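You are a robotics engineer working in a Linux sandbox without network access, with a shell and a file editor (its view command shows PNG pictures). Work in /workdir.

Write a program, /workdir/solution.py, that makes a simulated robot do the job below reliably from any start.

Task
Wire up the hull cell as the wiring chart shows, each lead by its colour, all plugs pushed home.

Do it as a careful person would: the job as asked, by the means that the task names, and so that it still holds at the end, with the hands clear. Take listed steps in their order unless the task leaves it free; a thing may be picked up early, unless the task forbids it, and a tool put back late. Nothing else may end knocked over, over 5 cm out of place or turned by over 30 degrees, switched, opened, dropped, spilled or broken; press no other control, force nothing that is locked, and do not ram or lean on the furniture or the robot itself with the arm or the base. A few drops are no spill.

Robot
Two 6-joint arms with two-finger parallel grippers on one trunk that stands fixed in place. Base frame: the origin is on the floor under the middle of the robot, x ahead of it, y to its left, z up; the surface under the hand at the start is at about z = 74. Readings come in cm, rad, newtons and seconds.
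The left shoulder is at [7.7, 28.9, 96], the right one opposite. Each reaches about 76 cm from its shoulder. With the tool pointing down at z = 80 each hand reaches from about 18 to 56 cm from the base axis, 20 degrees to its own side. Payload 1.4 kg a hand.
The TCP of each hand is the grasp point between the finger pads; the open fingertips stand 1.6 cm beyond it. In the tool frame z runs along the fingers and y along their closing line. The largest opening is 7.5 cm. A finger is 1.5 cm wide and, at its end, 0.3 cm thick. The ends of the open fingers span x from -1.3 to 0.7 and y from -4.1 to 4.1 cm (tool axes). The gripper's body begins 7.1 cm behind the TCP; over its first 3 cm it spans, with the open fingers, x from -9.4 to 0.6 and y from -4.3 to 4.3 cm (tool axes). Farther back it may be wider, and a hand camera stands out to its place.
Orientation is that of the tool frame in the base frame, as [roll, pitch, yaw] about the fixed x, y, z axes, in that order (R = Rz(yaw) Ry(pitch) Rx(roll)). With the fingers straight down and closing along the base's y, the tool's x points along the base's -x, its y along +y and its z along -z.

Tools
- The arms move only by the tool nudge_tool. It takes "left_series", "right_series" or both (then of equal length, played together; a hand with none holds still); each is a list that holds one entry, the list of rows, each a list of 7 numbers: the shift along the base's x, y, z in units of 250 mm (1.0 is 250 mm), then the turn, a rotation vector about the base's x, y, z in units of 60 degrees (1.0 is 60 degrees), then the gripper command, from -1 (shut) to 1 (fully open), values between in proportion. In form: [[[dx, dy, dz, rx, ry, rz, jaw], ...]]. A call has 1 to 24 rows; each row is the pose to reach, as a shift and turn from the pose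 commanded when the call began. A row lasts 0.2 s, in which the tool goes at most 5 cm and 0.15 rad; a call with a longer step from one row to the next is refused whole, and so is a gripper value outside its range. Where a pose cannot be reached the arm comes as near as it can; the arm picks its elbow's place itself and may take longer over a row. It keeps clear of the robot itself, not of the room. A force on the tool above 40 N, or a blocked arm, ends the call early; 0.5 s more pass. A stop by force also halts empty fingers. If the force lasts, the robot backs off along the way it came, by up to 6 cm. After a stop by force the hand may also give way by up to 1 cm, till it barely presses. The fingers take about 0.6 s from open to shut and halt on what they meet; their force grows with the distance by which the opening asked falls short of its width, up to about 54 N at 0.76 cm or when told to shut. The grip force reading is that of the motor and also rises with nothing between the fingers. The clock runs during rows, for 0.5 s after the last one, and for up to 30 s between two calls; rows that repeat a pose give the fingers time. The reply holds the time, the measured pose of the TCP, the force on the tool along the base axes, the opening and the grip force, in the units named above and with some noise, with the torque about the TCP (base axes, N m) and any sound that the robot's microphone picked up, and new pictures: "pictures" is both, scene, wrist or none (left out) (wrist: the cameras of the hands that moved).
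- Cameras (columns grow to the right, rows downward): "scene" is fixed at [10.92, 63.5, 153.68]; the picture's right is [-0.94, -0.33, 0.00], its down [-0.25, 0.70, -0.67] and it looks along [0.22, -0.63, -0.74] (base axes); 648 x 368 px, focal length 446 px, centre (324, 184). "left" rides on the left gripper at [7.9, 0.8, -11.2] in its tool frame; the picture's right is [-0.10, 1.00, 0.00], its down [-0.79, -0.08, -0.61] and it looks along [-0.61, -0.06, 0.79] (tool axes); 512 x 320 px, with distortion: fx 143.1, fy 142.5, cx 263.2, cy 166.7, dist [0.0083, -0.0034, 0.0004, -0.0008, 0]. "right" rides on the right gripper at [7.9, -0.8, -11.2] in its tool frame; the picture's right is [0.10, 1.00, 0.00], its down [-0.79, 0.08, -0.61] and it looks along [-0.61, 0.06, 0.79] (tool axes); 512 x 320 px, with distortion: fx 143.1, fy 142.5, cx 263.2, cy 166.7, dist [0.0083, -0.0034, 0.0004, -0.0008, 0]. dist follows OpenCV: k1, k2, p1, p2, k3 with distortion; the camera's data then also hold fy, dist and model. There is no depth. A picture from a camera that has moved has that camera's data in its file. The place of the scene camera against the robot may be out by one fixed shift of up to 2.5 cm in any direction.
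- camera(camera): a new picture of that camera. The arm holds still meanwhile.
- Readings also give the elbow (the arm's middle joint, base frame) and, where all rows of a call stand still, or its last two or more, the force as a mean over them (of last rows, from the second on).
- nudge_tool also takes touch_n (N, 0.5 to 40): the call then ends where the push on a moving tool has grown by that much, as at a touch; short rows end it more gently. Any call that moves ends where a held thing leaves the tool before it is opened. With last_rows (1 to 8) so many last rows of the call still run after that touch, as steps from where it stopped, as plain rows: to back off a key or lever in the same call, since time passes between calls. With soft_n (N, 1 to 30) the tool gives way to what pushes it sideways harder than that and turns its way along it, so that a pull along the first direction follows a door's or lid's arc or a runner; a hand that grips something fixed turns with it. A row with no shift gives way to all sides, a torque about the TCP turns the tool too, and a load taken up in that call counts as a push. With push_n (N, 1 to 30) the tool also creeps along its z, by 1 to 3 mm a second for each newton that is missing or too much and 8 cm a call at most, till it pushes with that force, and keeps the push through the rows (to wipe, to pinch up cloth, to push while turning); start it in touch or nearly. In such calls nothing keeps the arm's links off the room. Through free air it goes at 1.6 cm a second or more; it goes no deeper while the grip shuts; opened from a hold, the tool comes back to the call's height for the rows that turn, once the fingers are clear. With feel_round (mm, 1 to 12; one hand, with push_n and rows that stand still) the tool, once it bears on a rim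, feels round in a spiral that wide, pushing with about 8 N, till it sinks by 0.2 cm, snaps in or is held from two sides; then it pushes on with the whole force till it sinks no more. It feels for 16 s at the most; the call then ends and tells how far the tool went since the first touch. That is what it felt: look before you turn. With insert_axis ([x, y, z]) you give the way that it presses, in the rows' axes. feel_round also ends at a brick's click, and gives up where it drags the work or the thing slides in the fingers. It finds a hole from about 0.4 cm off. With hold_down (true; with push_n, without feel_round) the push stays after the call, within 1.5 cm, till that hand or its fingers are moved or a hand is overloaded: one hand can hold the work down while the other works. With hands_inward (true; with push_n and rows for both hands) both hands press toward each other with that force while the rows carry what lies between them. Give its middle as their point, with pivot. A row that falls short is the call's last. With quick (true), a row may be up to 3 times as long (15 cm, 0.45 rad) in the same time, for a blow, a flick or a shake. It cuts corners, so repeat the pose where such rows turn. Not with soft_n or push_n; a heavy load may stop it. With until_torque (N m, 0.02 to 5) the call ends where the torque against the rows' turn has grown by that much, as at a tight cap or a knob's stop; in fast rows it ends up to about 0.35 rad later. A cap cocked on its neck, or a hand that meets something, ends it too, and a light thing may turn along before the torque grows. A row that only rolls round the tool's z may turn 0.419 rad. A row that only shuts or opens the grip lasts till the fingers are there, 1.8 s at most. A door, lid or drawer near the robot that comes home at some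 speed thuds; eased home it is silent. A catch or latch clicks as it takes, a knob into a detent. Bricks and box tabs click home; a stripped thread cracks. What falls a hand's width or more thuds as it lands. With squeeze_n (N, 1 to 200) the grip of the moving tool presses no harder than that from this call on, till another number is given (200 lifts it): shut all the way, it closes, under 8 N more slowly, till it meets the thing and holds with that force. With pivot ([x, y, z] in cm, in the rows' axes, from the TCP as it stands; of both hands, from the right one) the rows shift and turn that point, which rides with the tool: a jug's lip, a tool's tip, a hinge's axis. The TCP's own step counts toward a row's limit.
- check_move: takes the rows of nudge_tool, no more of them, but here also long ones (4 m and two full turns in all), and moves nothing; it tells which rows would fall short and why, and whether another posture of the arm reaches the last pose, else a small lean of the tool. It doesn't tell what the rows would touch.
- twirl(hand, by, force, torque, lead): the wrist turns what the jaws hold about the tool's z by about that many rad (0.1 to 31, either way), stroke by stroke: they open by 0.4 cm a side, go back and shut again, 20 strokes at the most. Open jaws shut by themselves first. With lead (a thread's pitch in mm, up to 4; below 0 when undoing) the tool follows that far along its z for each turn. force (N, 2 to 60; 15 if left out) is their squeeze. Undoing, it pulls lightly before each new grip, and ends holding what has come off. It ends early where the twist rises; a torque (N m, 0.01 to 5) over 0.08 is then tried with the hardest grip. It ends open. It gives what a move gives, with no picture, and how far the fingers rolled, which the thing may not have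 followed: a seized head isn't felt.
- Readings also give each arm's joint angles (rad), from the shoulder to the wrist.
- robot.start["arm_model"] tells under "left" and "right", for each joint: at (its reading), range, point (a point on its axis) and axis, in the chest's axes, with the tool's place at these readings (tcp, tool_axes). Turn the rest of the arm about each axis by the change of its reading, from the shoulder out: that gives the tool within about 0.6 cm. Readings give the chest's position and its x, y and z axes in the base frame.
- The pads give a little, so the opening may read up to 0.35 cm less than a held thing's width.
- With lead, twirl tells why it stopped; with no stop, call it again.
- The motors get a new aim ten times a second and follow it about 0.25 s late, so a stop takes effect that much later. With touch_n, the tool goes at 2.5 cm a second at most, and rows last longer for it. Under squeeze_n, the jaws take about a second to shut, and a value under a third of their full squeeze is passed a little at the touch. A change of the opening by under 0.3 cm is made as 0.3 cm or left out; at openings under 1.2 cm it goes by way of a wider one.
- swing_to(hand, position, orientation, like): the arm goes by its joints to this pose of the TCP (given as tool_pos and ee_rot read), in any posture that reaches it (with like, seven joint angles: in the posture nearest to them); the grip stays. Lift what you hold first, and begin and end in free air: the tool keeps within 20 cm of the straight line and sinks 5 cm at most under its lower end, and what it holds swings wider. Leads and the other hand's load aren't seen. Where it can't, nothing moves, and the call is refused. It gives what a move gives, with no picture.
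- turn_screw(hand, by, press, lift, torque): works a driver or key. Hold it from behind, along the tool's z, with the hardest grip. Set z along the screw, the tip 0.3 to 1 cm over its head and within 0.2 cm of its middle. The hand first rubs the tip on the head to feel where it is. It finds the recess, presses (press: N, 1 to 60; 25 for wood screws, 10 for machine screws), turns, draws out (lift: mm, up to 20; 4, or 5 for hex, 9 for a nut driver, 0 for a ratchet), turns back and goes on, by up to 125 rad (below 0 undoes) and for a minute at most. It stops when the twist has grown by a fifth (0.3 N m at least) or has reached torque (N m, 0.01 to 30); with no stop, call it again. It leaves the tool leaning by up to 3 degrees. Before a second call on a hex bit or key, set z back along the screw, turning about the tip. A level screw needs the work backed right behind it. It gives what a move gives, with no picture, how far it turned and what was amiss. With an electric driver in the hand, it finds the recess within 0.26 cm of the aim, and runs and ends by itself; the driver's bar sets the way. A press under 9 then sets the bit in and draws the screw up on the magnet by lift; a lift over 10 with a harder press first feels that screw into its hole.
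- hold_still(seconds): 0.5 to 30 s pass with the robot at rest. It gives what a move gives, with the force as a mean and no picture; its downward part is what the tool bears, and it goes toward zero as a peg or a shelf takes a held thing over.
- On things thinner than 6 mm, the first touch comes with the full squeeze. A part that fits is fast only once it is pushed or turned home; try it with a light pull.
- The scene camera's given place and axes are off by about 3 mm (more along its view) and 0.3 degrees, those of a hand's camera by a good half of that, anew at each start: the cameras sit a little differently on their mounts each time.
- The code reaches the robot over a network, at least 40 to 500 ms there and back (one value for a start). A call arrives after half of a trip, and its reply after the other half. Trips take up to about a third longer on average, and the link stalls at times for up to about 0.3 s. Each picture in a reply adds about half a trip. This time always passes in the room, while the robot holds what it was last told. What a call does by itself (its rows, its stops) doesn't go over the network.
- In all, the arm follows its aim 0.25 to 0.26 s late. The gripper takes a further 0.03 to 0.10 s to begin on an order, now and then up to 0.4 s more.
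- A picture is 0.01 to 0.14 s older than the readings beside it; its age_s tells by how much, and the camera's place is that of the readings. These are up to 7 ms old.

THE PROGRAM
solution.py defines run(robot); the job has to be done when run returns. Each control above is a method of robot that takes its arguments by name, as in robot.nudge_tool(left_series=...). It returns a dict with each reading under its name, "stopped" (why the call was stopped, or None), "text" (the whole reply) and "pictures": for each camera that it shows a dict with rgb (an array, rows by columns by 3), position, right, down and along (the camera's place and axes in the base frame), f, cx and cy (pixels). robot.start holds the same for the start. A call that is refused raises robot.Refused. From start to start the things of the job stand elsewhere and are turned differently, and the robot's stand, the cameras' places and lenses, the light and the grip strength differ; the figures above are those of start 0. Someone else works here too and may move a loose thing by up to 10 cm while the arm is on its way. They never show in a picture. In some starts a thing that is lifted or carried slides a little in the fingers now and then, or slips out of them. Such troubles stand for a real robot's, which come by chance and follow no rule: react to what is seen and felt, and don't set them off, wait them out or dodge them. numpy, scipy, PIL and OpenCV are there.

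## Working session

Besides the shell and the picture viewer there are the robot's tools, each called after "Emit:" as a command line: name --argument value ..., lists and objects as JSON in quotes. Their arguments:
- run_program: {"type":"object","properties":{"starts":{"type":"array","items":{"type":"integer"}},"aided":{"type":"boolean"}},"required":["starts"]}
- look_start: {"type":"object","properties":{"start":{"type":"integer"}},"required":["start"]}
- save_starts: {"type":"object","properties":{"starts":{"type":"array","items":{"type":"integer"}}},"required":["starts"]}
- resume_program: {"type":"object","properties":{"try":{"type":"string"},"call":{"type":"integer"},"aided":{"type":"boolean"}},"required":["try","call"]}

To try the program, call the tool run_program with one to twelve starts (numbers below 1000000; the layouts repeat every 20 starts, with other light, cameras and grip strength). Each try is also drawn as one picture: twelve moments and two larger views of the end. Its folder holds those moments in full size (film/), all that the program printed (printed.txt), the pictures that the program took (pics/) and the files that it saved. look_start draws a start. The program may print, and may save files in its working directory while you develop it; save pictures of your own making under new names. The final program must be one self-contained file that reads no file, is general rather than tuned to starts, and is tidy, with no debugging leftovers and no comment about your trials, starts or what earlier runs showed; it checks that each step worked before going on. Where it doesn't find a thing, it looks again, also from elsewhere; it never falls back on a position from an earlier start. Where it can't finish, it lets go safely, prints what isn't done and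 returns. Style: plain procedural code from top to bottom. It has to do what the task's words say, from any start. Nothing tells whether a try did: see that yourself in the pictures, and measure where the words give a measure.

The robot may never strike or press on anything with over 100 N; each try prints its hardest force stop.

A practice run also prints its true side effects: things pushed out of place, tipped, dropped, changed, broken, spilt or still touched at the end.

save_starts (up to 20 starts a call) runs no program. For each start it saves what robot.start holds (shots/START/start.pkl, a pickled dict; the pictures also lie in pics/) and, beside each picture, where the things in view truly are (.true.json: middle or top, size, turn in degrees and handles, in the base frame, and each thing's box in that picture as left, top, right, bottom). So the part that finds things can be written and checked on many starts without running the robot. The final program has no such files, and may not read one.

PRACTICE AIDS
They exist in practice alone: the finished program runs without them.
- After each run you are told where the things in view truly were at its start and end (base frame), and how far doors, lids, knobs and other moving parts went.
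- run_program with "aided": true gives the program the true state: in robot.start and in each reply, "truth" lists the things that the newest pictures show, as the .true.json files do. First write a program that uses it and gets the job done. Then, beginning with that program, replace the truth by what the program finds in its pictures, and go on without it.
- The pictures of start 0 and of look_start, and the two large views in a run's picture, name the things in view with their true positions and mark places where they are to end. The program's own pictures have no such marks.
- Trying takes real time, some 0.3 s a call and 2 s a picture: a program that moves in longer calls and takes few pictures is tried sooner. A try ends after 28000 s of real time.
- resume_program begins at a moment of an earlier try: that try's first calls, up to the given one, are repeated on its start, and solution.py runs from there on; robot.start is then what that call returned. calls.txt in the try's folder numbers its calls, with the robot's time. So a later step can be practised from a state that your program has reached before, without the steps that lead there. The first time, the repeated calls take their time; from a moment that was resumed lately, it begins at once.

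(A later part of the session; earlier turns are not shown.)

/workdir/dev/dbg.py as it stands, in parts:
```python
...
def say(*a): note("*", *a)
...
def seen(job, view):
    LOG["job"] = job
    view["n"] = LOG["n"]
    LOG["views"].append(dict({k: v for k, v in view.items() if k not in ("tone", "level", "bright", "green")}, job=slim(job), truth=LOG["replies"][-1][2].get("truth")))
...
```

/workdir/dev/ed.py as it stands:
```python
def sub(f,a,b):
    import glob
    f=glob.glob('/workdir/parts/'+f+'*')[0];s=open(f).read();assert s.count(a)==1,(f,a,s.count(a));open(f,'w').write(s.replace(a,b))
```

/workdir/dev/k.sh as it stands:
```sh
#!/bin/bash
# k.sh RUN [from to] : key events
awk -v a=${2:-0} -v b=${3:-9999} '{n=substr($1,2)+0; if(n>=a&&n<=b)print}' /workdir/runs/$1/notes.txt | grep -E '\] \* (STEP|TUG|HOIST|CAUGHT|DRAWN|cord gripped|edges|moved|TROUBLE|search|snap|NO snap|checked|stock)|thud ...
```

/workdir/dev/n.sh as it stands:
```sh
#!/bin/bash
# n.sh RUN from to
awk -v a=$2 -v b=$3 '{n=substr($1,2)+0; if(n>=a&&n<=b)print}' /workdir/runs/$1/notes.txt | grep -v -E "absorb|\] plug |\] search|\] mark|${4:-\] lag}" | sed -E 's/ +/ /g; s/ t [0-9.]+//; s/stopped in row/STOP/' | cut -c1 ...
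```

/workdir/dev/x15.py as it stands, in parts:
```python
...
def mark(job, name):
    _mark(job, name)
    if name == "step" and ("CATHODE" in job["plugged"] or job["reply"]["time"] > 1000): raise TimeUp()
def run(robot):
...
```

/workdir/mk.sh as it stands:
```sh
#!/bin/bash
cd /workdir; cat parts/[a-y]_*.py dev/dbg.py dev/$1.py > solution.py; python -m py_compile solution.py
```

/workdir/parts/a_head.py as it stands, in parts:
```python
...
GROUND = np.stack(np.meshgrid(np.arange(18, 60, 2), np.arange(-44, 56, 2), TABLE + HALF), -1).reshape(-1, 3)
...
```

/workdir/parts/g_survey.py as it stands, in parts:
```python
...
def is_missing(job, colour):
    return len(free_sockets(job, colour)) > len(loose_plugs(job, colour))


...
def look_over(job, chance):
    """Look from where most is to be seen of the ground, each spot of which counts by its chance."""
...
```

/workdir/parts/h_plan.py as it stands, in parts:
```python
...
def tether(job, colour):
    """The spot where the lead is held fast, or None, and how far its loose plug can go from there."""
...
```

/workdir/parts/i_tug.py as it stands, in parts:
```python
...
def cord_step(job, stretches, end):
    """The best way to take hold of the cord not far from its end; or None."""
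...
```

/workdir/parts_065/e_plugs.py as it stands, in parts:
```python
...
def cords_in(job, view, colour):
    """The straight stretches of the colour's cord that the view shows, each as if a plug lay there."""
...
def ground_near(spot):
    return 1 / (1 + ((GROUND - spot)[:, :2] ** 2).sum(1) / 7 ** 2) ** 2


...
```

View /workdir/runs/067_start144/film.png

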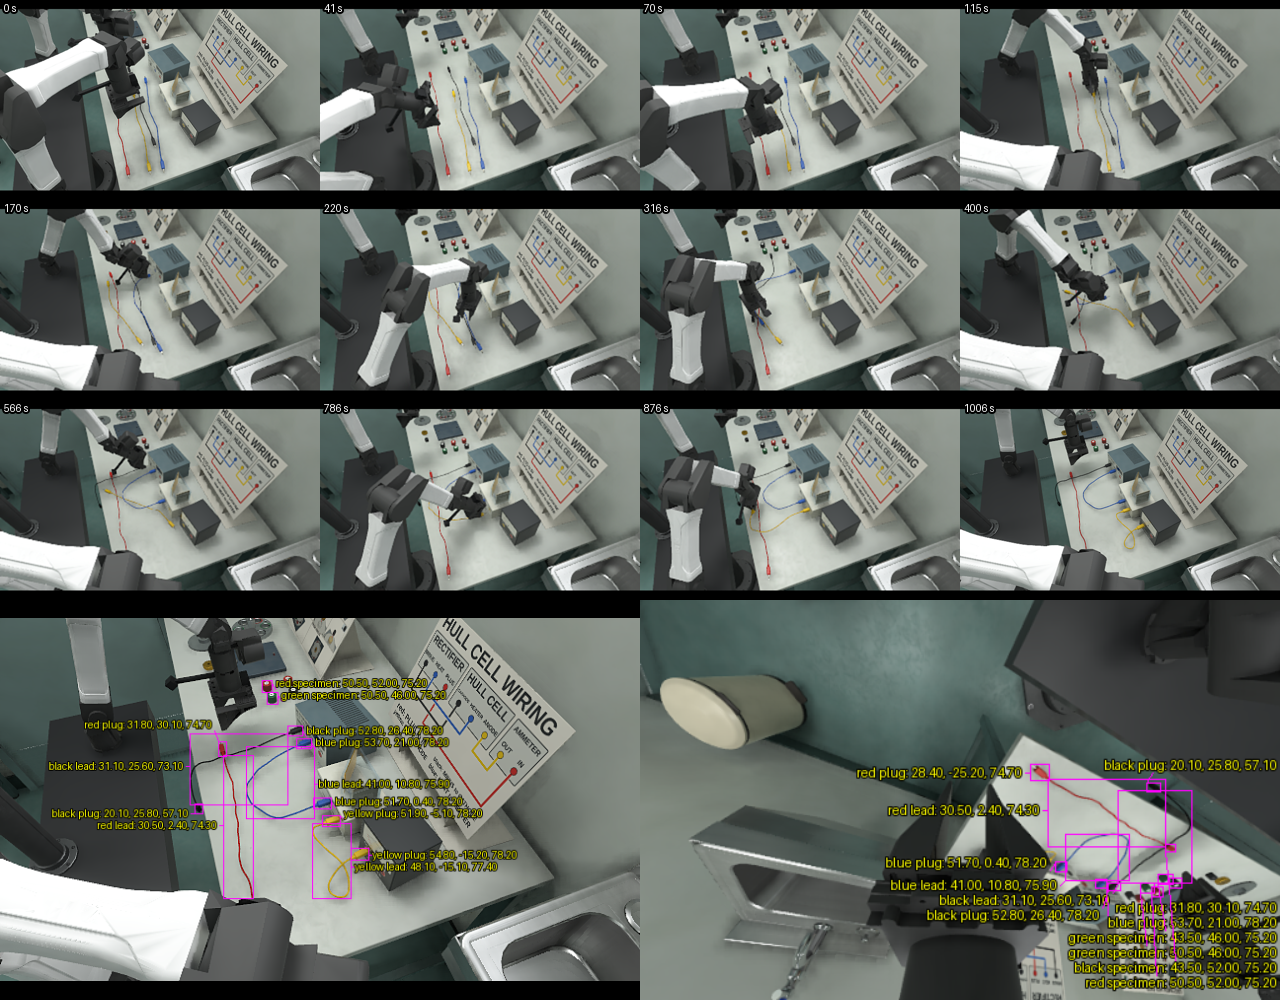

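```bash
cd /workdir && grep -n "^def " parts/*.py | awk -F: '{print $1": "$3}' | sed 's/parts\///' | tr '\n' ';' | cut -c1-9000; echo; grep -n -A28 "^def cords_in" parts/*.py | cut -d- -f3- ; grep -n -A14 "^def look_over\|^def ground_near\|^def tether\|^def anchor_of\|^def expect_plug\|^def is_missing" parts/*.py | cut -d- -f3-
```

```text
a_head.py: def turn(vector);a_head.py: def turn_vector(rotation);a_head.py: def pose(position=(0, 0, 0), rotation=np.eye(3));a_head.py: def flat_pose(x, y, z, yaw);a_head.py: def inverse(frame);a_head.py: def carry(frame, points);a_head.py: def shifted(frame, shift);a_head.py: def difference(goal, frame);a_head.py: def distance_between(frame, other);a_head.py: def between(frame, goal, share);a_head.py: def heading(frame);a_head.py: def nose_down(frame);a_head.py: def roll_of(frame);a_head.py: def wrapped(angle);a_head.py: def hand_pose(position, yaw=0.0, tilt=0.0, lean=0.0);a_head.py: def doubt(*spreads);a_head.py: def box_distance(points, box);a_head.py: def box_hides(eye, points, box);a_head.py: def forward(arm, joints);a_head.py: def jacobian(arm, joints);a_head.py: def solve(arm, goal, joints);a_head.py: def read_pose(reply, hand);a_head.py: def new_arm(start, hand);a_head.py: def new_job(robot);a_head.py: def take_in(job, reply);a_head.py: def arm_part(hand);a_head.py: def device_part(device);a_head.py: def true_pose(job, hand, joints, state);a_head.py: def tool_pose(job, hand);a_head.py: def device_pose(state, device);a_head.py: def socket_pose(state, socket);a_head.py: def sockets_of(device);b_shapes.py: def circle(x, radius, count=16);b_shapes.py: def plug_shape();b_shapes.py: def finger_shape(gap);c_vision.py: def new_view(job, hand, picture);c_vision.py: def without_shadows(view);c_vision.py: def project(lens, camera, points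);c_vision.py: def pixels_of(view, points);c_vision.py: def rays_of(view, pixels);c_vision.py: def sample(image, pixels, beyond=0.0);c_vision.py: def outline(pixels);c_vision.py: def outlines(view, frame, parts);c_vision.py: def sides(polygon);c_vision.py: def outside(polygons, pixels);c_vision.py: def rim(polygons);c_vision.py: def edges_near(view, colour, polygons, covers, reach);c_vision.py: def fit_outline(view, colour, shape, guess, prior, covers, reaches=(2.5, 1.5, 1.5));d_devices.py: def hand_covers(view);d_devices.py: def finger_offset(view);d_devices.py: def plug_covers(view, frames);d_devices.py: def ring_match(view, colour, inner, outer);d_devices.py: def search_device(view, device);d_devices.py: def measure_socket(view, socket, frame, covers, plugged);d_devices.py: def absorb(job, sightings, prior, covariance);d_devices.py: def place_device(job, device, frame);d_devices.py: def sight_sockets(job, view, search=());d_devices.py: def sockets_seen(view, device);d_devices.py: def loosen_device(job, device, shift, swing);d_devices.py: def track_device(job, view, device);d_devices.py: def is_known(job, device);d_devices.py: def seated_pose(job, socket);e_plugs.py: def device_boxes(job);e_plugs.py: def free_sockets(job, colour);e_plugs.py: def loose_plugs(job, colour);e_plugs.py: def foreign_plugs(job, colour);e_plugs.py: def in_sight(job, view, spots, limit);e_plugs.py: def is_on_table(job, spots);e_plugs.py: def cord_behind(view, colour, frame);e_plugs.py: def match_plug(view, colour, spot, yaws);e_plugs.py: def fit_plug(view, colour, frame, prior, covers);e_plugs.py: def best_start(view, colour, frame, shifts, covers);e_plugs.py: def plugs_in(view, colour, spots, seen);e_plugs.py: def table_spots(height);e_plugs.py: def cords_in(job, view, colour);e_plugs.py: def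 note_plugs(job, view);e_plugs.py: def is_same(plug, other);e_plugs.py: def ground_near(spot);e_plugs.py: def expect_plug(job, colour, spot);e_plugs.py: def forget(job, plug);f_motion.py: def joints_for(job, hand, goal, near=None, margin=0.04);f_motion.py: def pose_at(job, hand, joints);f_motion.py: def hand_points(gap);f_motion.py: def obstacles(job, hand);f_motion.py: def clearance(tool, points, boxes);f_motion.py: def deck_gap(job, hand, joints);f_motion.py: def line_to(job, hand, start, goal, joints, margin=0.02);f_motion.py: def sweep_to(start, goal);f_motion.py: def route(job, hand, goal, room);f_motion.py: def nudge(job, hand, steps, **options);f_motion.py: def drive(job, hand, aims);f_motion.py: def follow(job, hand, path);f_motion.py: def slide(job, hand, goal);f_motion.py: def travel(job, hand, goal);f_motion.py: def shake(job, hand, middle, rows, ramp);f_motion.py: def find_aim(job, hand);f_motion.py: def settle(job, hand, goal, tolerance);f_motion.py: def set_fingers(job, hand, opening, squeeze=200);f_motion.py: def look(job, hand, search=());g_survey.py: def draw_in(job, hand);g_survey.py: def rise(job, hand, height=84.0);g_survey.py: def park(job, hand);g_survey.py: def look_from(job, hand, goal, search=());g_survey.py: def survey(job);g_survey.py: def edges_in(job, view);g_survey.py: def find_edges(job);g_survey.py: def is_missing(job, colour);g_survey.py: def hand_for(job, y);g_survey.py: def look_over(job, chance);g_survey.py: def search(job, colours);h_plan.py: def new_grip(skew, tilt, lean, firm=False, back=False, high=0.0);h_plan.py: def firm_grips();h_plan.py: def shifting_grips();h_plan.py: def grasp_pose(plug, grip);h_plan.py: def usual_grip();h_plan.py: def lifted(tool, height, ahead=0.0);h_plan.py: def can_stand(job, hand, tools, gap, margin=0.7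);h_plan.py: def hover_pose(job, hand, plug, grip);h_plan.py: def other_things(plug, points);h_plan.py: def clutter(job, plug, grip);h_plan.py: def likeness(grip, other);h_plan.py: def misses_at(job, plug);h_plan.py: def choose_grip(job, hand, plug, grips, margin=0.7);h_plan.py: def socket_cost(job, hand, socket);h_plan.py: def socket_costs(job, colour);h_plan.py: def crowding(job, plug, socket);h_plan.py: def shove_risk(job, plug, spot, share);h_plan.py: def plugging_steps(job, plug, sockets, margin=0.7);h_plan.py: def steps_for(job, plug, sockets);h_plan.py: def clearing_steps(job, step);h_plan.py: def loop_gap(job, colour, frame);h_plan.py: def is_under(job, frame, socket);h_plan.py: def anchor_of(job, colour);h_plan.py: def tether(job, colour);h_plan.py: def place_cost(job, plug, frame);h_plan.py: def sprung_back(job, plug, frame);h_plan.py: def place_for(job, step);h_plan.py: def leads_in_order(job);h_plan.py: def is_cornered(job, plug);h_plan.py: def best_step(job, plug, sockets);h_plan.py: def plan(job);i_pick.py: def touch_down(job, hand, tool);i_pick.py: def hover(job, step);i_pick.py: def go_to_plug(job, step);i_pick.py: def propped(plug, pitch, roll);i_pick.py: def fit_lying(view, plug);i_pick.py: def see_lying(job, hand, plug);i_pick.py: def suited_grip(job, hand, lying, grip);i_pick.py: def just_above(tool, grip);i_pick.py: def take_hold(job, hand, colour, grip, tail);i_pick.py: def pick(job, step);i_pick.py: def check_pitch(held);i_pick.py: def check_hold(job, hand);i_pick.py: def see_held(job, view);i_pick.py: def put_down(job, hand, tool);i_tug.py: def find_caught(job);i_tug.py: def draw_through(job, hand, goal);i_tug.py: def hanging_pose(job, hand, socket);i_tug.py: def hoist(job, hand, socket);i_tug.py: def toward(stretch, spot);i_tug.py: def other_end(job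, colour, plug);i_tug.py: def cord_end(job, stretches, start);i_tug.py: def cord_step(job, stretches, end);i_tug.py: def trailing(start, goal, end);i_tug.py: def cord_place(job, step, end);i_tug.py: def draw_cord(job, step, end);i_tug.py: def tug(job, colour, plug);j_insert.py: def plugging_pose(job, hand, socket, place, twist=(0, 0));j_insert.py: def pin_place(job, hand, socket);j_insert.py: def press(job, hand, socket, place, force, rows=12, twist=(0, 0));j_insert.py: def standing_back(job, hand, socket, side, height);j_insert.py: def stand_before(job, hand, socket, side, height);j_insert.py: def sight_socket(job, hand, socket);j_insert.py: def line_up(job, hand, socket);j_insert.py: def likeliest_spot(tried, spread);j_insert.py: def has_snapped(job);j_insert.py: def find_hole(job, hand, socket);j_insert.py: def push_home(job, hand, socket, face);j_insert.py: def draw_out(job, hand, socket, face);j_insert.py: def plug_in(job, hand, socket);k_run.py: def free_hand(job, step);k_run.py: def take_step(job, step);k_run.py: def check_plugs(job);k_run.py: def take_stock(job);k_run.py: def unsure_partners(job, step);k_run.py: def wire_up(job);k_run.py: def run(robot);

parts/e_plugs.py:127:def cords_in(job, view, colour):
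    """The straight stretches of the colour's cord that the view shows, each as if a plug lay there."""
    spots = table_spots(CORD)
    tone = sample(view["tone"][colour], pixels_of(view, spots))
    ridge = cv2.GaussianBlur(tone, (0, 0), 1) - cv2.GaussianBlur(tone, (0, 0), 4)
    seen = in_sight(job, view, spots, 30) & is_on_table(job, spots - (3, 3, 0)) & (spots[..., 1] < job["span"][1] + 3)
    for box in device_boxes(job):
        seen &= box_distance(spots, box) > 1.5
    lines = np.stack(np.meshgrid(np.linspace(-2, 2, 11), (0, 0.8, -0.8), 0), -1)[:, :, 0]
    yaws, stretches = np.arange(0, 180, 6) * DEG, []
    lines = np.array([carry(flat_pose(0, 0, 0, yaw), lines) for yaw in yaws])
    seen &= (ridge > 0.12) & (ridge >= np.minimum(*(ndimage.maximum_filter1d(ridge, 5, axis) for axis in (0, 1))))
    for spot in spots[seen][np.argsort(-ridge[seen])]:
        if any(np.linalg.norm(spot - stretch["pose"][:3, 3]) < 1.5 for stretch in stretches):
            continue
        tones = sample(view["tone"][colour], pixels_of(view, spot + lines))
        scores = np.percentile(tones[:, 0], 25, axis=-1) - tones[:, 1:].mean(-1).max(1)
        if scores.max() > (0.6 if colour == "black" else 0.3):
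            frame = flat_pose(*spot[:2], TABLE + HALF, yaws[cv2.blur(scores, (1, 3)).argmax()])
            stretches.append({"colour": colour, "pose": frame, "view": view})
    return stretches


def note_plugs(job, view):
    """Bring the list of loose plugs up to date, and return those that the view shows."""
    view, spots = without_shadows(view), table_spots(HALF)
    job["views"].append(view)
    seen = in_sight(job, view, spots, 34) & is_on_table(job, spots)
    found = [plug for colour in CHART if free_sockets(job, colour) for plug in plugs_in(view, colour, spots, seen)
parts/e_plugs.py:171:def ground_near(spot):
    return 1 / (1 + ((GROUND - spot)[:, :2] ** 2).sum(1) / 7 ** 2) ** 2


parts/e_plugs.py:175:def expect_plug(job, colour, spot):
    """Note that a plug is to be looked for near spot."""
    job["leads"][colour]["chance"] = ground_near(spot)


def forget(job, plug):
    job["loose"] = [other for other in job["loose"] if other is not plug]
    expect_plug(job, plug["colour"], plug["pose"][:3, 3])



parts/g_survey.py:86:def is_missing(job, colour):
    return len(free_sockets(job, colour)) > len(loose_plugs(job, colour))


def hand_for(job, y):
    """The hand to look with at y: the one that is at work, if it reaches so far."""
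    hand = min(HANDS, key=lambda hand: tool_pose(job, hand)[2, 3])
    return hand if SIDE[hand] * y > -12 else OTHER[hand]


parts/g_survey.py:96:def look_over(job, chance):
    """Look from where most is to be seen of the ground, each spot of which counts by its chance."""
    view, options = dict(job["view"], gap=7.5), []
    chance = chance * np.where(is_on_table(job, GROUND), 1, 0.01)
    for station in itertools.product(range(28, 47, 6), range(-32, 49, 8), (0, 45, -45, 85, -85)):
        tool = hand_pose((*station[:2], 85), station[2] * DEG)
        view.update(tool=tool, camera=tool @ job["arms"][view["hand"]]["mount"])
        gain = chance[in_sight(job, dict(view, covers=hand_covers(view)), GROUND, 30)].sum()
        gain /= 1 + job["stations"][-12:].count(station)
        options += [(gain / (50 + distance_between(tool, tool_pose(job, hand))), station, hand, tool) for hand in HANDS]
    options = (option for option in sorted(options, key=lambda option: -option[0])
               if can_stand(job, option[2], [option[3]], 7.5, 3))
    for _, station, hand, tool in itertools.islice(options, 4):
        job["stations"].append(station)
        view = look_from(job, hand, tool)

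parts/h_plan.py:213:def anchor_of(job, colour):
    """Where the cord leaves the lead's other plug if that is plugged in, or None."""
    taken = [socket for socket in CHART[colour] if socket in job["plugged"]]
    return carry(seated_pose(job, taken[0]), (-BODY - SLEEVE - 2, 0, 0)) if taken else None


parts/h_plan.py:219:def tether(job, colour):
    """The spot where the lead is held fast, or None, and how far its loose plug can go from there."""
    anchor, lead = anchor_of(job, colour), job["leads"][colour]
    if lead["caught"] is None:
        return anchor, LEAD_LENGTH[colour]
    if anchor is None:
        return lead["caught"], lead["long_end"] + 1
    return lead["caught"], LEAD_LENGTH[colour] + 4 - np.linalg.norm(lead["caught"] - anchor)


def place_cost(job, plug, frame):
    """How poor a spot frame is for the plug: far off, crowded, or where a loop will come to lie."""
    colour, move = plug["colour"], frame[:3, 3] - plug["pose"][:3, 3]
    anchor, length = tether(job, colour)
    if anchor is not None:
```

```bash
cd /workdir && dev/n.sh 067_start144 35 63; ls runs/067_start144/pics | head -80 | tr '\n' ' '; cat dev/p1.py
```

```text
[35] r 1 [30.89, -12.67, 89.43] F [4.1, 2.2, 0.1] gap 7.50 0.00 
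[36] * edges [np.float64(24.0), np.float64(-33.0)]
[37] r 12 [39.58, -1.25, 84.32] F [-10.9, -7.0, 0.1] gap 7.50 0.10 
[39] * TUG black [ 40. -18. 74.7] 0 None
[40] r 17 [39.16, -1.17, 84.63] F [-7.0, -6.1, -1.2] gap 7.50 0.00 
[42] * TUG black [ 40. -18. 74.7] 0 None
[43] r 8 [39.46, -1.46, 84.32] F [6.9, 6.7, 0.7] gap 7.50 0.00 
[45] * TUG black [ 40. -18. 74.7] 0 None
[46] r 11 [33.51, 6.35, 84.58] F [-4.6, -8.2, -0.5] gap 7.50 0.00 
[48] * TUG black [ 40. -18. 74.7] 0 None
[48] * search ['black', 'red'] True
[49] r 21 [39.46, -17.21, 84.38] F [5.1, 2.8, -0.2] gap 7.50 0.10 
[50] * search ['black', 'red'] True
[51] r 8 [39.18, -16.93, 84.42] F [-7.1, -1.6, -1.7] gap 7.50 0.20 
[53] r 17 [39.76, -8.82, 84.38] F [4.4, 1.4, -0.2] gap 7.50 0.10 
[54] * TUG black [ 36. -30. 74.7] 0 None
[55] r 8 [39.66, -8.55, 84.34] F [6.2, 1.1, -0.5] gap 7.50 0.00 
[56] * TUG black [ 36. -30. 74.7] 0 None
[57] r 16 [39.33, -8.84, 84.55] F [-3.2, -2.3, 0.8] gap 7.50 0.00 
[59] * TUG black [ 36. -30. 74.7] 0 None
[60] r 8 [39.27, -1.07, 84.54] F [-5.7, -4.7, -0.5] gap 7.50 0.10 
[62] * TUG black [ 36. -30. 74.7] 0 None
[62] * STEP yellow [28.48 18.46] 133 right ANODE skew/tilt/lean [0, 46, 0] clutter 0.01 HOIST cost 0.07 share 0.96 r 29
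[63] r 24 [28.26, 16.0, 83.03] F [5.7, 6.4, 1.3] gap 2.98 0.00 
285_left.json 285_left.png 287_left.json 287_left.png 289_left.json 289_left.png 291_left.json 291_left.png 293_left.json 293_left.png 295_left.json 295_left.png 297_left.json 297_left.png 303_right.json 303_right.png 305_right.json 305_right.png 307_right.json 307_right.png 309_right.json 309_right.png 311_right.json 311_right.png 313_right.json 313_right.png 315_right.json 315_right.png 319_right.json 319_right.png 322_right.json 322_right.png 325_right.json 325_right.png 328_right.json 328_right.png 331_right.json 331_right.png 333_right.json 333_right.png 336_right.json 336_right.png 338_right.json 338_right.png 340_right.json 340_right.png 343_right.json 343_right.png 346_right.json 346_right.png 350_right.json 350_right.png 354_right.json 354_right.png 365_right.json 365_right.png 370_right.json 370_right.png 384_left.json 384_left.png 390_right.json 390_right.png 394_right.json 394_right.png 407_right.json 407_right.png 409_right.json 409_right.png 413_right.json 413_right.png 427_right.json 427_right.png 430_right.json 430_right.png 433_right.json 433_right.png 442_right.json 442_right.png 446_right.json 446_right.png from lib import *
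import json,os
# p1.py RUN t0 t1 [step] [cols] : wrist pictures of a tidy run between two times
run=sys.argv[1];t0,t1=map(float,sys.argv[2:4]);step=int(sys.argv[4]) if len(sys.argv)>4 else 1
C=[l.split() for l in open(f'/workdir/runs/{run}/calls.txt')];cams=[(int(c[0]),float(c[1])) for c in C if len(c)>3 and c[3]=='camera']
F=[f for f in sorted(glob.glob(f'/workdir/runs/{run}/pics/*.png'),key=lambda f:int(os.path.basename(f).split('_')[0])) if not os.path.basename(f).startswith('000')]
ims=[]
for (n,t),f in [x for x in zip(cams,F) if t0<=x[0][1]<=t1][::step][:20]:
    a=cv2.imread(f)[::-1,::-1];a=(255*(a/255.)**.75).astype(np.uint8)[40:,56:456]
    ims.append(label(np.ascontiguousarray(a),'%d %.0fs %s'%(n,t,os.path.basename(f)[:-4])))
print(len(cams),len(F),len(ims));sheet(ims,4)
```

```bash
cd /workdir && cp runs/067_start144/s144.pkl tmp/s144.pkl && cat > dev/e79.py <<'EOF'
from ed import sub
sub('i_tug', '''def cord_end(job, stretches, start):
    """Where a plug that is not to be seen probably lies: beyond where its cord from start was last seen.

    Of a lead that is held fast, all the length that doesn't show is taken to lie there, or to hang off the table.
    """
    last = max(stretches, key=lambda stretch: np.linalg.norm(stretch["pose"][:3, 3] - start))
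    anchor, length = tether(job, last["colour"])
''', '''def cords_seen(job, colour):
    return [stretch for view in job["views"][-8:] for stretch in cords_in(job, view, colour)]


def cord_end(job, colour, start):
    """Where a plug that is not to be seen probably lies: beyond where its cord from start was last seen.

    Of a lead that is held fast, all the length that doesn't show is taken to lie there, or to hang off the table.
    """
    last = max(cords_seen(job, colour), key=lambda part: np.linalg.norm(part["pose"][:3, 3] - start), default=None)
    if last is None:
        return GROUND[job["leads"][colour]["chance"].argmax()]
    anchor, length = tether(job, colour)
''')
sub('i_tug', '''    end = plug["pose"][:3, 3] if plug else GROUND[job["leads"][colour]["chance"].argmax()]
    tracing = [] if plug else [0.7, 0.5]    # these looks only follow the cord
    for share in tracing + [0.25, 0.6]:
        look_over(job, ground_near(end + share * (start - end)))
        if not plug and not is_missing(job, colour):
            return
        stretches = [stretch for view in job["views"][-8:] for stretch in cords_in(job, view, colour)]
        end = cord_end(job, stretches, start) if stretches and not plug else end
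        step = None if share in tracing else cord_step(job, stretches, end)
        say("TUG", colour, end, len(stretches), step and (step["hand"], step["plug"]["pose"][:2, 3], step["cost"]))
''', '''    if not plug:    # the cord is followed from the end that is known
        look_over(job, ground_near(start - (10, 0, 0)))
    end = plug["pose"][:3, 3] if plug else cord_end(job, colour, start)
    for share in (0.25, 0.6):
        look_over(job, ground_near(end + share * (start - end)))
        if not plug and not is_missing(job, colour):
            return
        end = end if plug else cord_end(job, colour, start)
        step = cord_step(job, cords_seen(job, colour), end)
        say("TUG", colour, end, len(cords_seen(job, colour)), step and (step["hand"], step["plug"]["pose"][:2, 3], step["cost"]))
''')
EOF
cat dev/ed.py; PYTHONPATH=dev:$PYTHONPATH python dev/e79.py; grep -n "cord_end\|\"views\"\]" parts/*.py; grep -n "LEAD_LENGTH =" -A2 parts/*.py; sed -i 's/job\["reply"\]\["time"\] > 1000/job["reply"]["time"] > 900 or "yellow" in str(job["misses"]) or len(job["plugged"]) > 3/' dev/x15.py; ./mk.sh x15
```

```text
def sub(f,a,b):
    import glob
    f=glob.glob('/workdir/parts/'+f+'*')[0];s=open(f).read();assert s.count(a)==1,(f,a,s.count(a));open(f,'w').write(s.replace(a,b))
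parts/e_plugs.py:153:    job["views"].append(view)
parts/i_pick.py:96:    job["leads"][colour]["looks"], job["views"] = 0, []
parts/i_tug.py:81:    return [stretch for view in job["views"][-8:] for stretch in cords_in(job, view, colour)]
parts/i_tug.py:84:def cord_end(job, colour, start):
parts/i_tug.py:172:    end = plug["pose"][:3, 3] if plug else cord_end(job, colour, start)
parts/i_tug.py:177:        end = end if plug else cord_end(job, colour, start)
parts/k_run.py:99:            and all(plug["view"] is not view for view in job["views"])]
parts/a_head.py:27:LEAD_LENGTH = {"black": 42.0, "blue": 42.0, "yellow": 34.0, "red": 50.0}
parts/a_head.py-28-# Depth, width and height of each device.
parts/a_head.py-29-DEVICES = {"rectifier": (16.0, 18.0, 10.3), "hull cell": (12.0, 17.0, 14.2), "ammeter": (11.0, 12.5, 12.8)}
```

Emit:
resume_program --try "065_start144" --call 237

```text
start 144: the program ran to its end; ended at 870 s after 111 calls; force stops 0; side effects: none; picture: runs/068_start144/film.png
truly, at the start (base frame, cm): red lead middle [29.8, 2.4, 74.3]; red plug middle [31.4, 30.1, 74.7], turned 61.0 degrees; red plug middle [28.1, -25.2, 74.7], turned 94.0 degrees; yellow lead middle [38.3, -7.0, 74.3]; yellow plug middle [40.3, 12.6, 74.7], turned 117.0 degrees; yellow plug middle [36.5, -26.6, 74.7], turned 94.0 degrees; black lead middle [42.0, 7.0, 74.3]; black plug middle [42.2, 30.7, 74.7], turned 71.0 degrees; black plug middle [41.7, -16.7, 74.7], turned 83.0 degrees; blue lead middle [45.2, -4.1, 74.3]; blue plug middle [48.7, 19.4, 74.7], turned 86.0 degrees; blue plug middle [41.9, -27.5, 74.7], turned 84.0 degrees; hull cell middle [59.0, 0.7, 81.1], turned -88.0 degrees; ammeter middle [62.0, -17.0, 80.4], turned -81.0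 degrees; rectifier middle [62.8, 22.4, 79.1], turned -81.0 degrees; green specimen middle [43.5, 46.0, 75.2], turned 58.0 degrees
truly, at the end (base frame, cm): red lead middle [30.5, 2.3, 74.3]; red plug middle [30.8, 30.0, 74.7], turned 61.0 degrees; red plug middle [28.4, -25.3, 74.7], turned 89.0 degrees; yellow lead middle [41.5, 3.7, 74.5]; yellow plug middle [28.2, 18.1, 74.7], turned -136.0 degrees; yellow plug middle [52.6, -12.0, 74.7], turned 10.0 degrees; black lead middle [41.5, 14.8, 77.1]; black plug middle [52.8, 26.4, 78.2], turned 82.0 degrees; black plug middle [51.5, 6.0, 78.2], turned -88.0 degrees; blue lead middle [40.9, 10.5, 76.3]; blue plug middle [53.7, 21.0, 78.2], turned -64.0 degrees; blue plug middle [51.7, 0.5, 78.2], turned -150.0 degrees; hull cell middle [59.0, 0.7, 81.1], turned -88.0 degrees; rectifier middle [62.9, 22.4, 79.1], turned -81.0 degrees; ammeter middle [62.0, -17.0, 80.4], turned -81.0 degrees; wiring chart middle [83.1, -0.5, 91.8], turned -92.0 degrees
[111] time is up
[111] plugged 4 steps 4 cpu 24 []
```

```bash
cd /workdir; dev/k.sh 068_start144 | tail -30
```

```text
[5] edges [np.float64(24.0), np.float64(-33.5)]
[10] TUG black [ 6.59 27.99 74.7 ] 20 ('left', array([25.5, 26. ]), np.float64(6.712626969784766))
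[16] cord gripped 0.19 [40.7 5.53] [26.25 17.5 ]
[24] search ['black', 'yellow'] True
[26] search ['black', 'yellow'] True
[28] search ['black', 'yellow'] True
[30] search ['black', 'yellow'] True
[32] search ['black', 'yellow'] True
[34] search ['black', 'yellow'] True
[37] search ['black'] True
[40] search ['black'] True
[47] TUG black [11.26 6.79 74.7 ] 44 ('left', array([25.75, 11.5 ]), np.float64(5.452490324861304))
[53] cord gripped 0.21 [40.71 29.41] [29.65 19.41]
[60] search ['black'] True
[62] STEP black [27.18 23.71] -144 left shift [0, 0, 0] back cost 3.50 share 0.94 r 24
[64] STEP black [27.58 24.04] -143 left shift [0, 0, 0] back cost 2.50 share 0.91 r 21
[78] STEP black [28.2 -0.51] -95 left CATHODE [0, 46, 0] cost 0.00 share 0.99 r 22
[81] STEP black [27.95 -0.98] -95 left CATHODE [0, 46, 0] cost 0.00 share 0.98 r 21
[93] moved hull cell 0.70 [ 0.15 -0.01 -0.01]
[108] snap True
```

View /workdir/runs/068_start144/film.png

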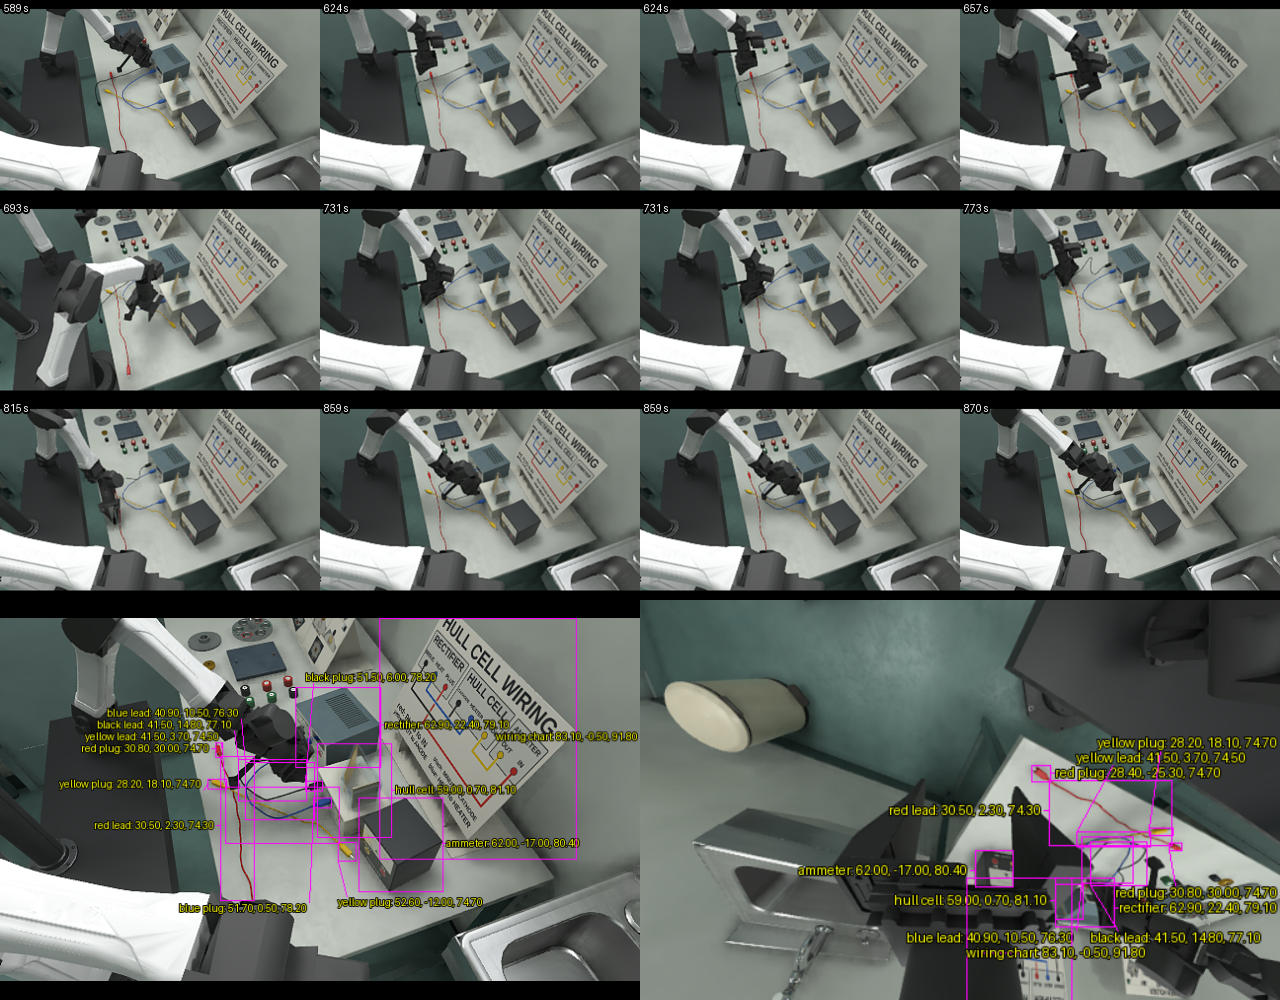

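```bash
cd /workdir && python final.py && python -m py_compile solution.py && cp solution.py sol_069.py && rm -rf parts_069 && cp -r parts parts_069 && diff sol_065.py solution.py; grep -n "open(\|pickle\|truth\|import " solution.py
```

```text
unused ['run']
undefined set()
2156 lines; longest 120 over 120: 0
1732,1735c1732,1746
< def cord_end(stretches, start):
<     """Where a plug that is not to be seen probably lies: beyond where its cord from start was last seen."""
<     last = max(stretches, key=lambda stretch: np.linalg.norm(stretch["pose"][:3, 3] - start))
<     return carry(toward(last, start)["pose"], (-10, 0, 0))
---
> def cords_seen(job, colour):
>     return [stretch for view in job["views"][-8:] for stretch in cords_in(job, view, colour)]
> 
> 
> def cord_end(job, colour, start):
>     """Where a plug that is not to be seen probably lies: beyond where its cord from start was last seen.
> 
>     Of a lead that is held fast, all the length that doesn't show is taken to lie there, or to hang off the table.
>     """
>     last = max(cords_seen(job, colour), key=lambda part: np.linalg.norm(part["pose"][:3, 3] - start), default=None)
>     if last is None:
>         return GROUND[job["leads"][colour]["chance"].argmax()]
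>     anchor, length = tether(job, colour)
>     rest = 10 if anchor is None else max(length - np.linalg.norm(last["pose"][:3, 3] - anchor), 10)
>     return carry(toward(last, start)["pose"], (-rest, 0, 0))
1810c1821,1823
<     end = plug["pose"][:3, 3] if plug else GROUND[job["leads"][colour]["chance"].argmax()]
---
>     if not plug:    # the cord is followed from the end that is known
>         look_over(job, ground_near(start - (10, 0, 0)))
>     end = plug["pose"][:3, 3] if plug else cord_end(job, colour, start)
1815,1817c1828,1829
<         stretches = [stretch for view in job["views"][-8:] for stretch in cords_in(job, view, colour)]
<         end = cord_end(stretches, start) if stretches and not plug else end
<         step = cord_step(job, stretches, end)
---
>         end = end if plug else cord_end(job, colour, start)
>         step = cord_step(job, cords_seen(job, colour), end)
2086a2099,2106
> def unsure_partners(job, step):
>     """The other plug of a lead that the step begins, if cords have been moved since it was looked at; as a list."""
>     colour = step["plug"]["colour"]
>     others = loose_plugs(job, colour) if step["socket"] and anchor_of(job, colour) is None else []
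>     return [plug for plug in others if plug is not step["plug"] and not plug.get("checked")
>             and all(plug["view"] is not view for view in job["views"])]
> 
> 
2103a2124,2127
>         elif step and unsure_partners(job, step):
>             partner = unsure_partners(job, step)[0]
>             partner["checked"] = True
>             look_over(job, ground_near(partner["pose"][:3, 3]))
7:import contextlib
8:import functools
9:import itertools
11:import cv2
12:import numpy as np
13:from scipy import ndimage
14:from scipy.linalg import block_diag
15:from scipy.optimize import least_squares
16:from scipy.spatial.transform import Rotation
```

```bash
cd /workdir && sed -n '/^def choose_grip/,/^def socket_cost(/p;/^def plugging_steps/,/^def loop_gap/p;/^def is_cornered/,/^# ---/p' solution.py; sed -n '/^def note_plugs/,/^def ground_near/p' solution.py
```

```text
def choose_grip(job, hand, plug, grips, margin=0.7):
    """The cheapest of the grips that the hand can manage, as a step; or None."""
    misses = [miss for miss in misses_at(job, plug) if miss["hand"] == hand and not miss["socket"]]
    kinds = {(grip["skew"], grip["high"]): grip for grip in grips}
    mess = {kind: clutter(job, plug, grip) if "view" in plug else 0 for kind, grip in kinds.items()}
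    costs = [grip["cost"] + (9 if grip["firm"] else 5) * mess[grip["skew"], grip["high"]]
             + sum(1 + 2 * likeness(miss["grip"], grip) for miss in misses if miss["grip"]["firm"] == grip["firm"])
             for grip in grips]
    for k in np.argsort(costs, kind="stable"):
        tool = grasp_pose(plug["pose"], grips[k])[0]
        if can_stand(job, hand, [tool, lifted(tool, 5)], grips[k]["opening"], margin):
            hover = hover_pose(job, hand, plug["pose"], grips[k])
            if hover is not None:
                return {"cost": costs[k], "hand": hand, "plug": plug, "grip": grips[k], "hover": hover, "socket": None}
    return None


def socket_cost(job, hand, socket):
def plugging_steps(job, plug, sockets, margin=0.7):
    """For each hand the best way to take the plug straight to a socket; sockets holds what each costs."""
    steps, natural = [], free_sockets(job, plug["colour"])[0 if plug["pose"][1, 0] > 0 else -1]
    for hand in HANDS:
        costs = [(cost + 2.5 * (socket != natural), socket) for (by, socket), cost in sockets.items() if by == hand]
        step = choose_grip(job, hand, plug, firm_grips(), margin) if costs else None
        if step:
            steps.append(dict(step, socket=min(costs)[1], cost=step["cost"] + min(costs)[0], grip_cost=step["cost"]))
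    return steps


def steps_for(job, plug, sockets):
    """The ways to plug it in or, where it can't be gripped well as it lies, to shift it first.

    A step without a hand stands for drawing it out by its cord.
    """
    steps = plugging_steps(job, plug, sockets)
    best = min(steps, key=lambda step: step["grip_cost"], default={"cost": 0, "grip_cost": np.inf})
    lead = job["leads"][plug["colour"]]
    price = 2.5 + lead["shifts"]
    if best["grip_cost"] > price:
        price += max(best["cost"] - best["grip_cost"], 0)
        shifts = [choose_grip(job, hand, plug, shifting_grips()) for hand in HANDS]
        steps += [dict(step, cost=step["cost"] + price) for step in shifts if step]
        if lead["tugs"] < 6:
            steps.append({"cost": price + 2.9 + 1.5 * lead["tugs"], "hand": None, "plug": plug, "socket": None})
    return [dict(step, sockets=sockets) for step in steps]


def clearing_steps(job, step):
    """The ways to shift a plug that would lie under the step's socket or be buried by the lead's loop."""
    colour, steps = step["plug"]["colour"], []
    for plug in job["loose"] if step["socket"] else []:
        buried = plug["colour"] != colour and loop_gap(job, colour, plug["pose"]) < 4.5
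        tries = len(misses_at(job, plug)) + job["leads"][plug["colour"]]["shifts"]
        if plug is not step["plug"] and (buried or is_under(job, plug["pose"], step["socket"])) and tries < 4:
            steps += steps_for(job, plug, {})
    return steps


def loop_gap(job, colour, frame):
def is_cornered(job, plug):
    """Whether the plug lies so near a device, the deck or the edge that moving its cord might take it out of reach."""
    spot = plug["pose"][:3, 3]
    room = min(spot[0] - max(job["edges"][0] - 1, 15), *(box_distance(spot, box) for box in device_boxes(job)))
    return len(misses_at(job, plug)) < 3 and room < 6


def best_step(job, plug, sockets):
    """The best thing to do with a plug, counting what becomes of the lead's other plug; as a list of one or none.

    Of a lead that is caught under a device, the short end has to wait.
    """
    caught = job["leads"][plug["colour"]]["caught"]
    is_short = caught is not None and np.linalg.norm(plug["pose"][:3, 3] - caught) < 16
    steps = [] if is_short and anchor_of(job, plug["colour"]) is None else steps_for(job, plug, sockets)
    for step in steps:
        step["cost"] += 10 * max(0.7 - plug["share"], 0)
        if step["socket"]:
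            spot = carry(seated_pose(job, step["socket"]), (-9, 0, 0))
            step["cost"] += crowding(job, plug, step["socket"]) + min(shove_risk(job, plug, spot, 0.6), 4)
        else:
            step["cost"] += 1
    return sorted(steps, key=lambda step: step["cost"])[:1]


def plan(job):
    """The next step: a plug, a hand, a grip and, unless it is only to be shifted, a socket. None if there is none.

    A lead of which only one plug can be gripped is hoisted by that one, which brings the other into the open.
    """
    for colour in leads_in_order(job):
        sockets = socket_costs(job, colour)
        steps = [step for plug in loose_plugs(job, colour) for step in best_step(job, plug, sockets)]
        handy = [step for step in steps if step["hand"]]
        cornered = [step for step in handy if is_cornered(job, step["plug"])]
        if steps:
            best = min(cornered or handy or steps, key=lambda step: step["cost"])
            best["hoist"] = len(handy) < 2 and anchor_of(job, colour) is None and job["leads"][colour]["caught"] is None
            return min(clearing_steps(job, best), key=lambda step: step["cost"], default=best)
    return None


# ---------------------------------------------------------------- picking a plug up and putting it down
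def note_plugs(job, view):
    """Bring the list of loose plugs up to date, and return those that the view shows."""
    view, spots = without_shadows(view), table_spots(HALF)
    job["views"].append(view)
    seen = in_sight(job, view, spots, 34) & is_on_table(job, spots)
    found = [plug for colour in CHART if free_sockets(job, colour) for plug in plugs_in(view, colour, spots, seen)
             if plug["range"] < CLOSE or sum(is_same(plug, decoy) for decoy in job["decoys"]) < 2]
    for lead in job["leads"].values():
        lead["chance"] = lead["chance"] * (1 - 0.8 * in_sight(job, view, GROUND, 30))
    job["loose"] = [old for old in job["loose"] if not any(is_same(old, plug) for plug in found)]
    for old in job["loose"]:
        if in_sight(job, view, old["pose"][None, :3, 3], CLOSE)[0]:
            forget(job, old)
    job["loose"] = found + job["loose"]
    return found


def is_same(plug, other):
    return plug["colour"] == other["colour"] and distance_between(plug["pose"], other["pose"]) < 4


def ground_near(spot):
```

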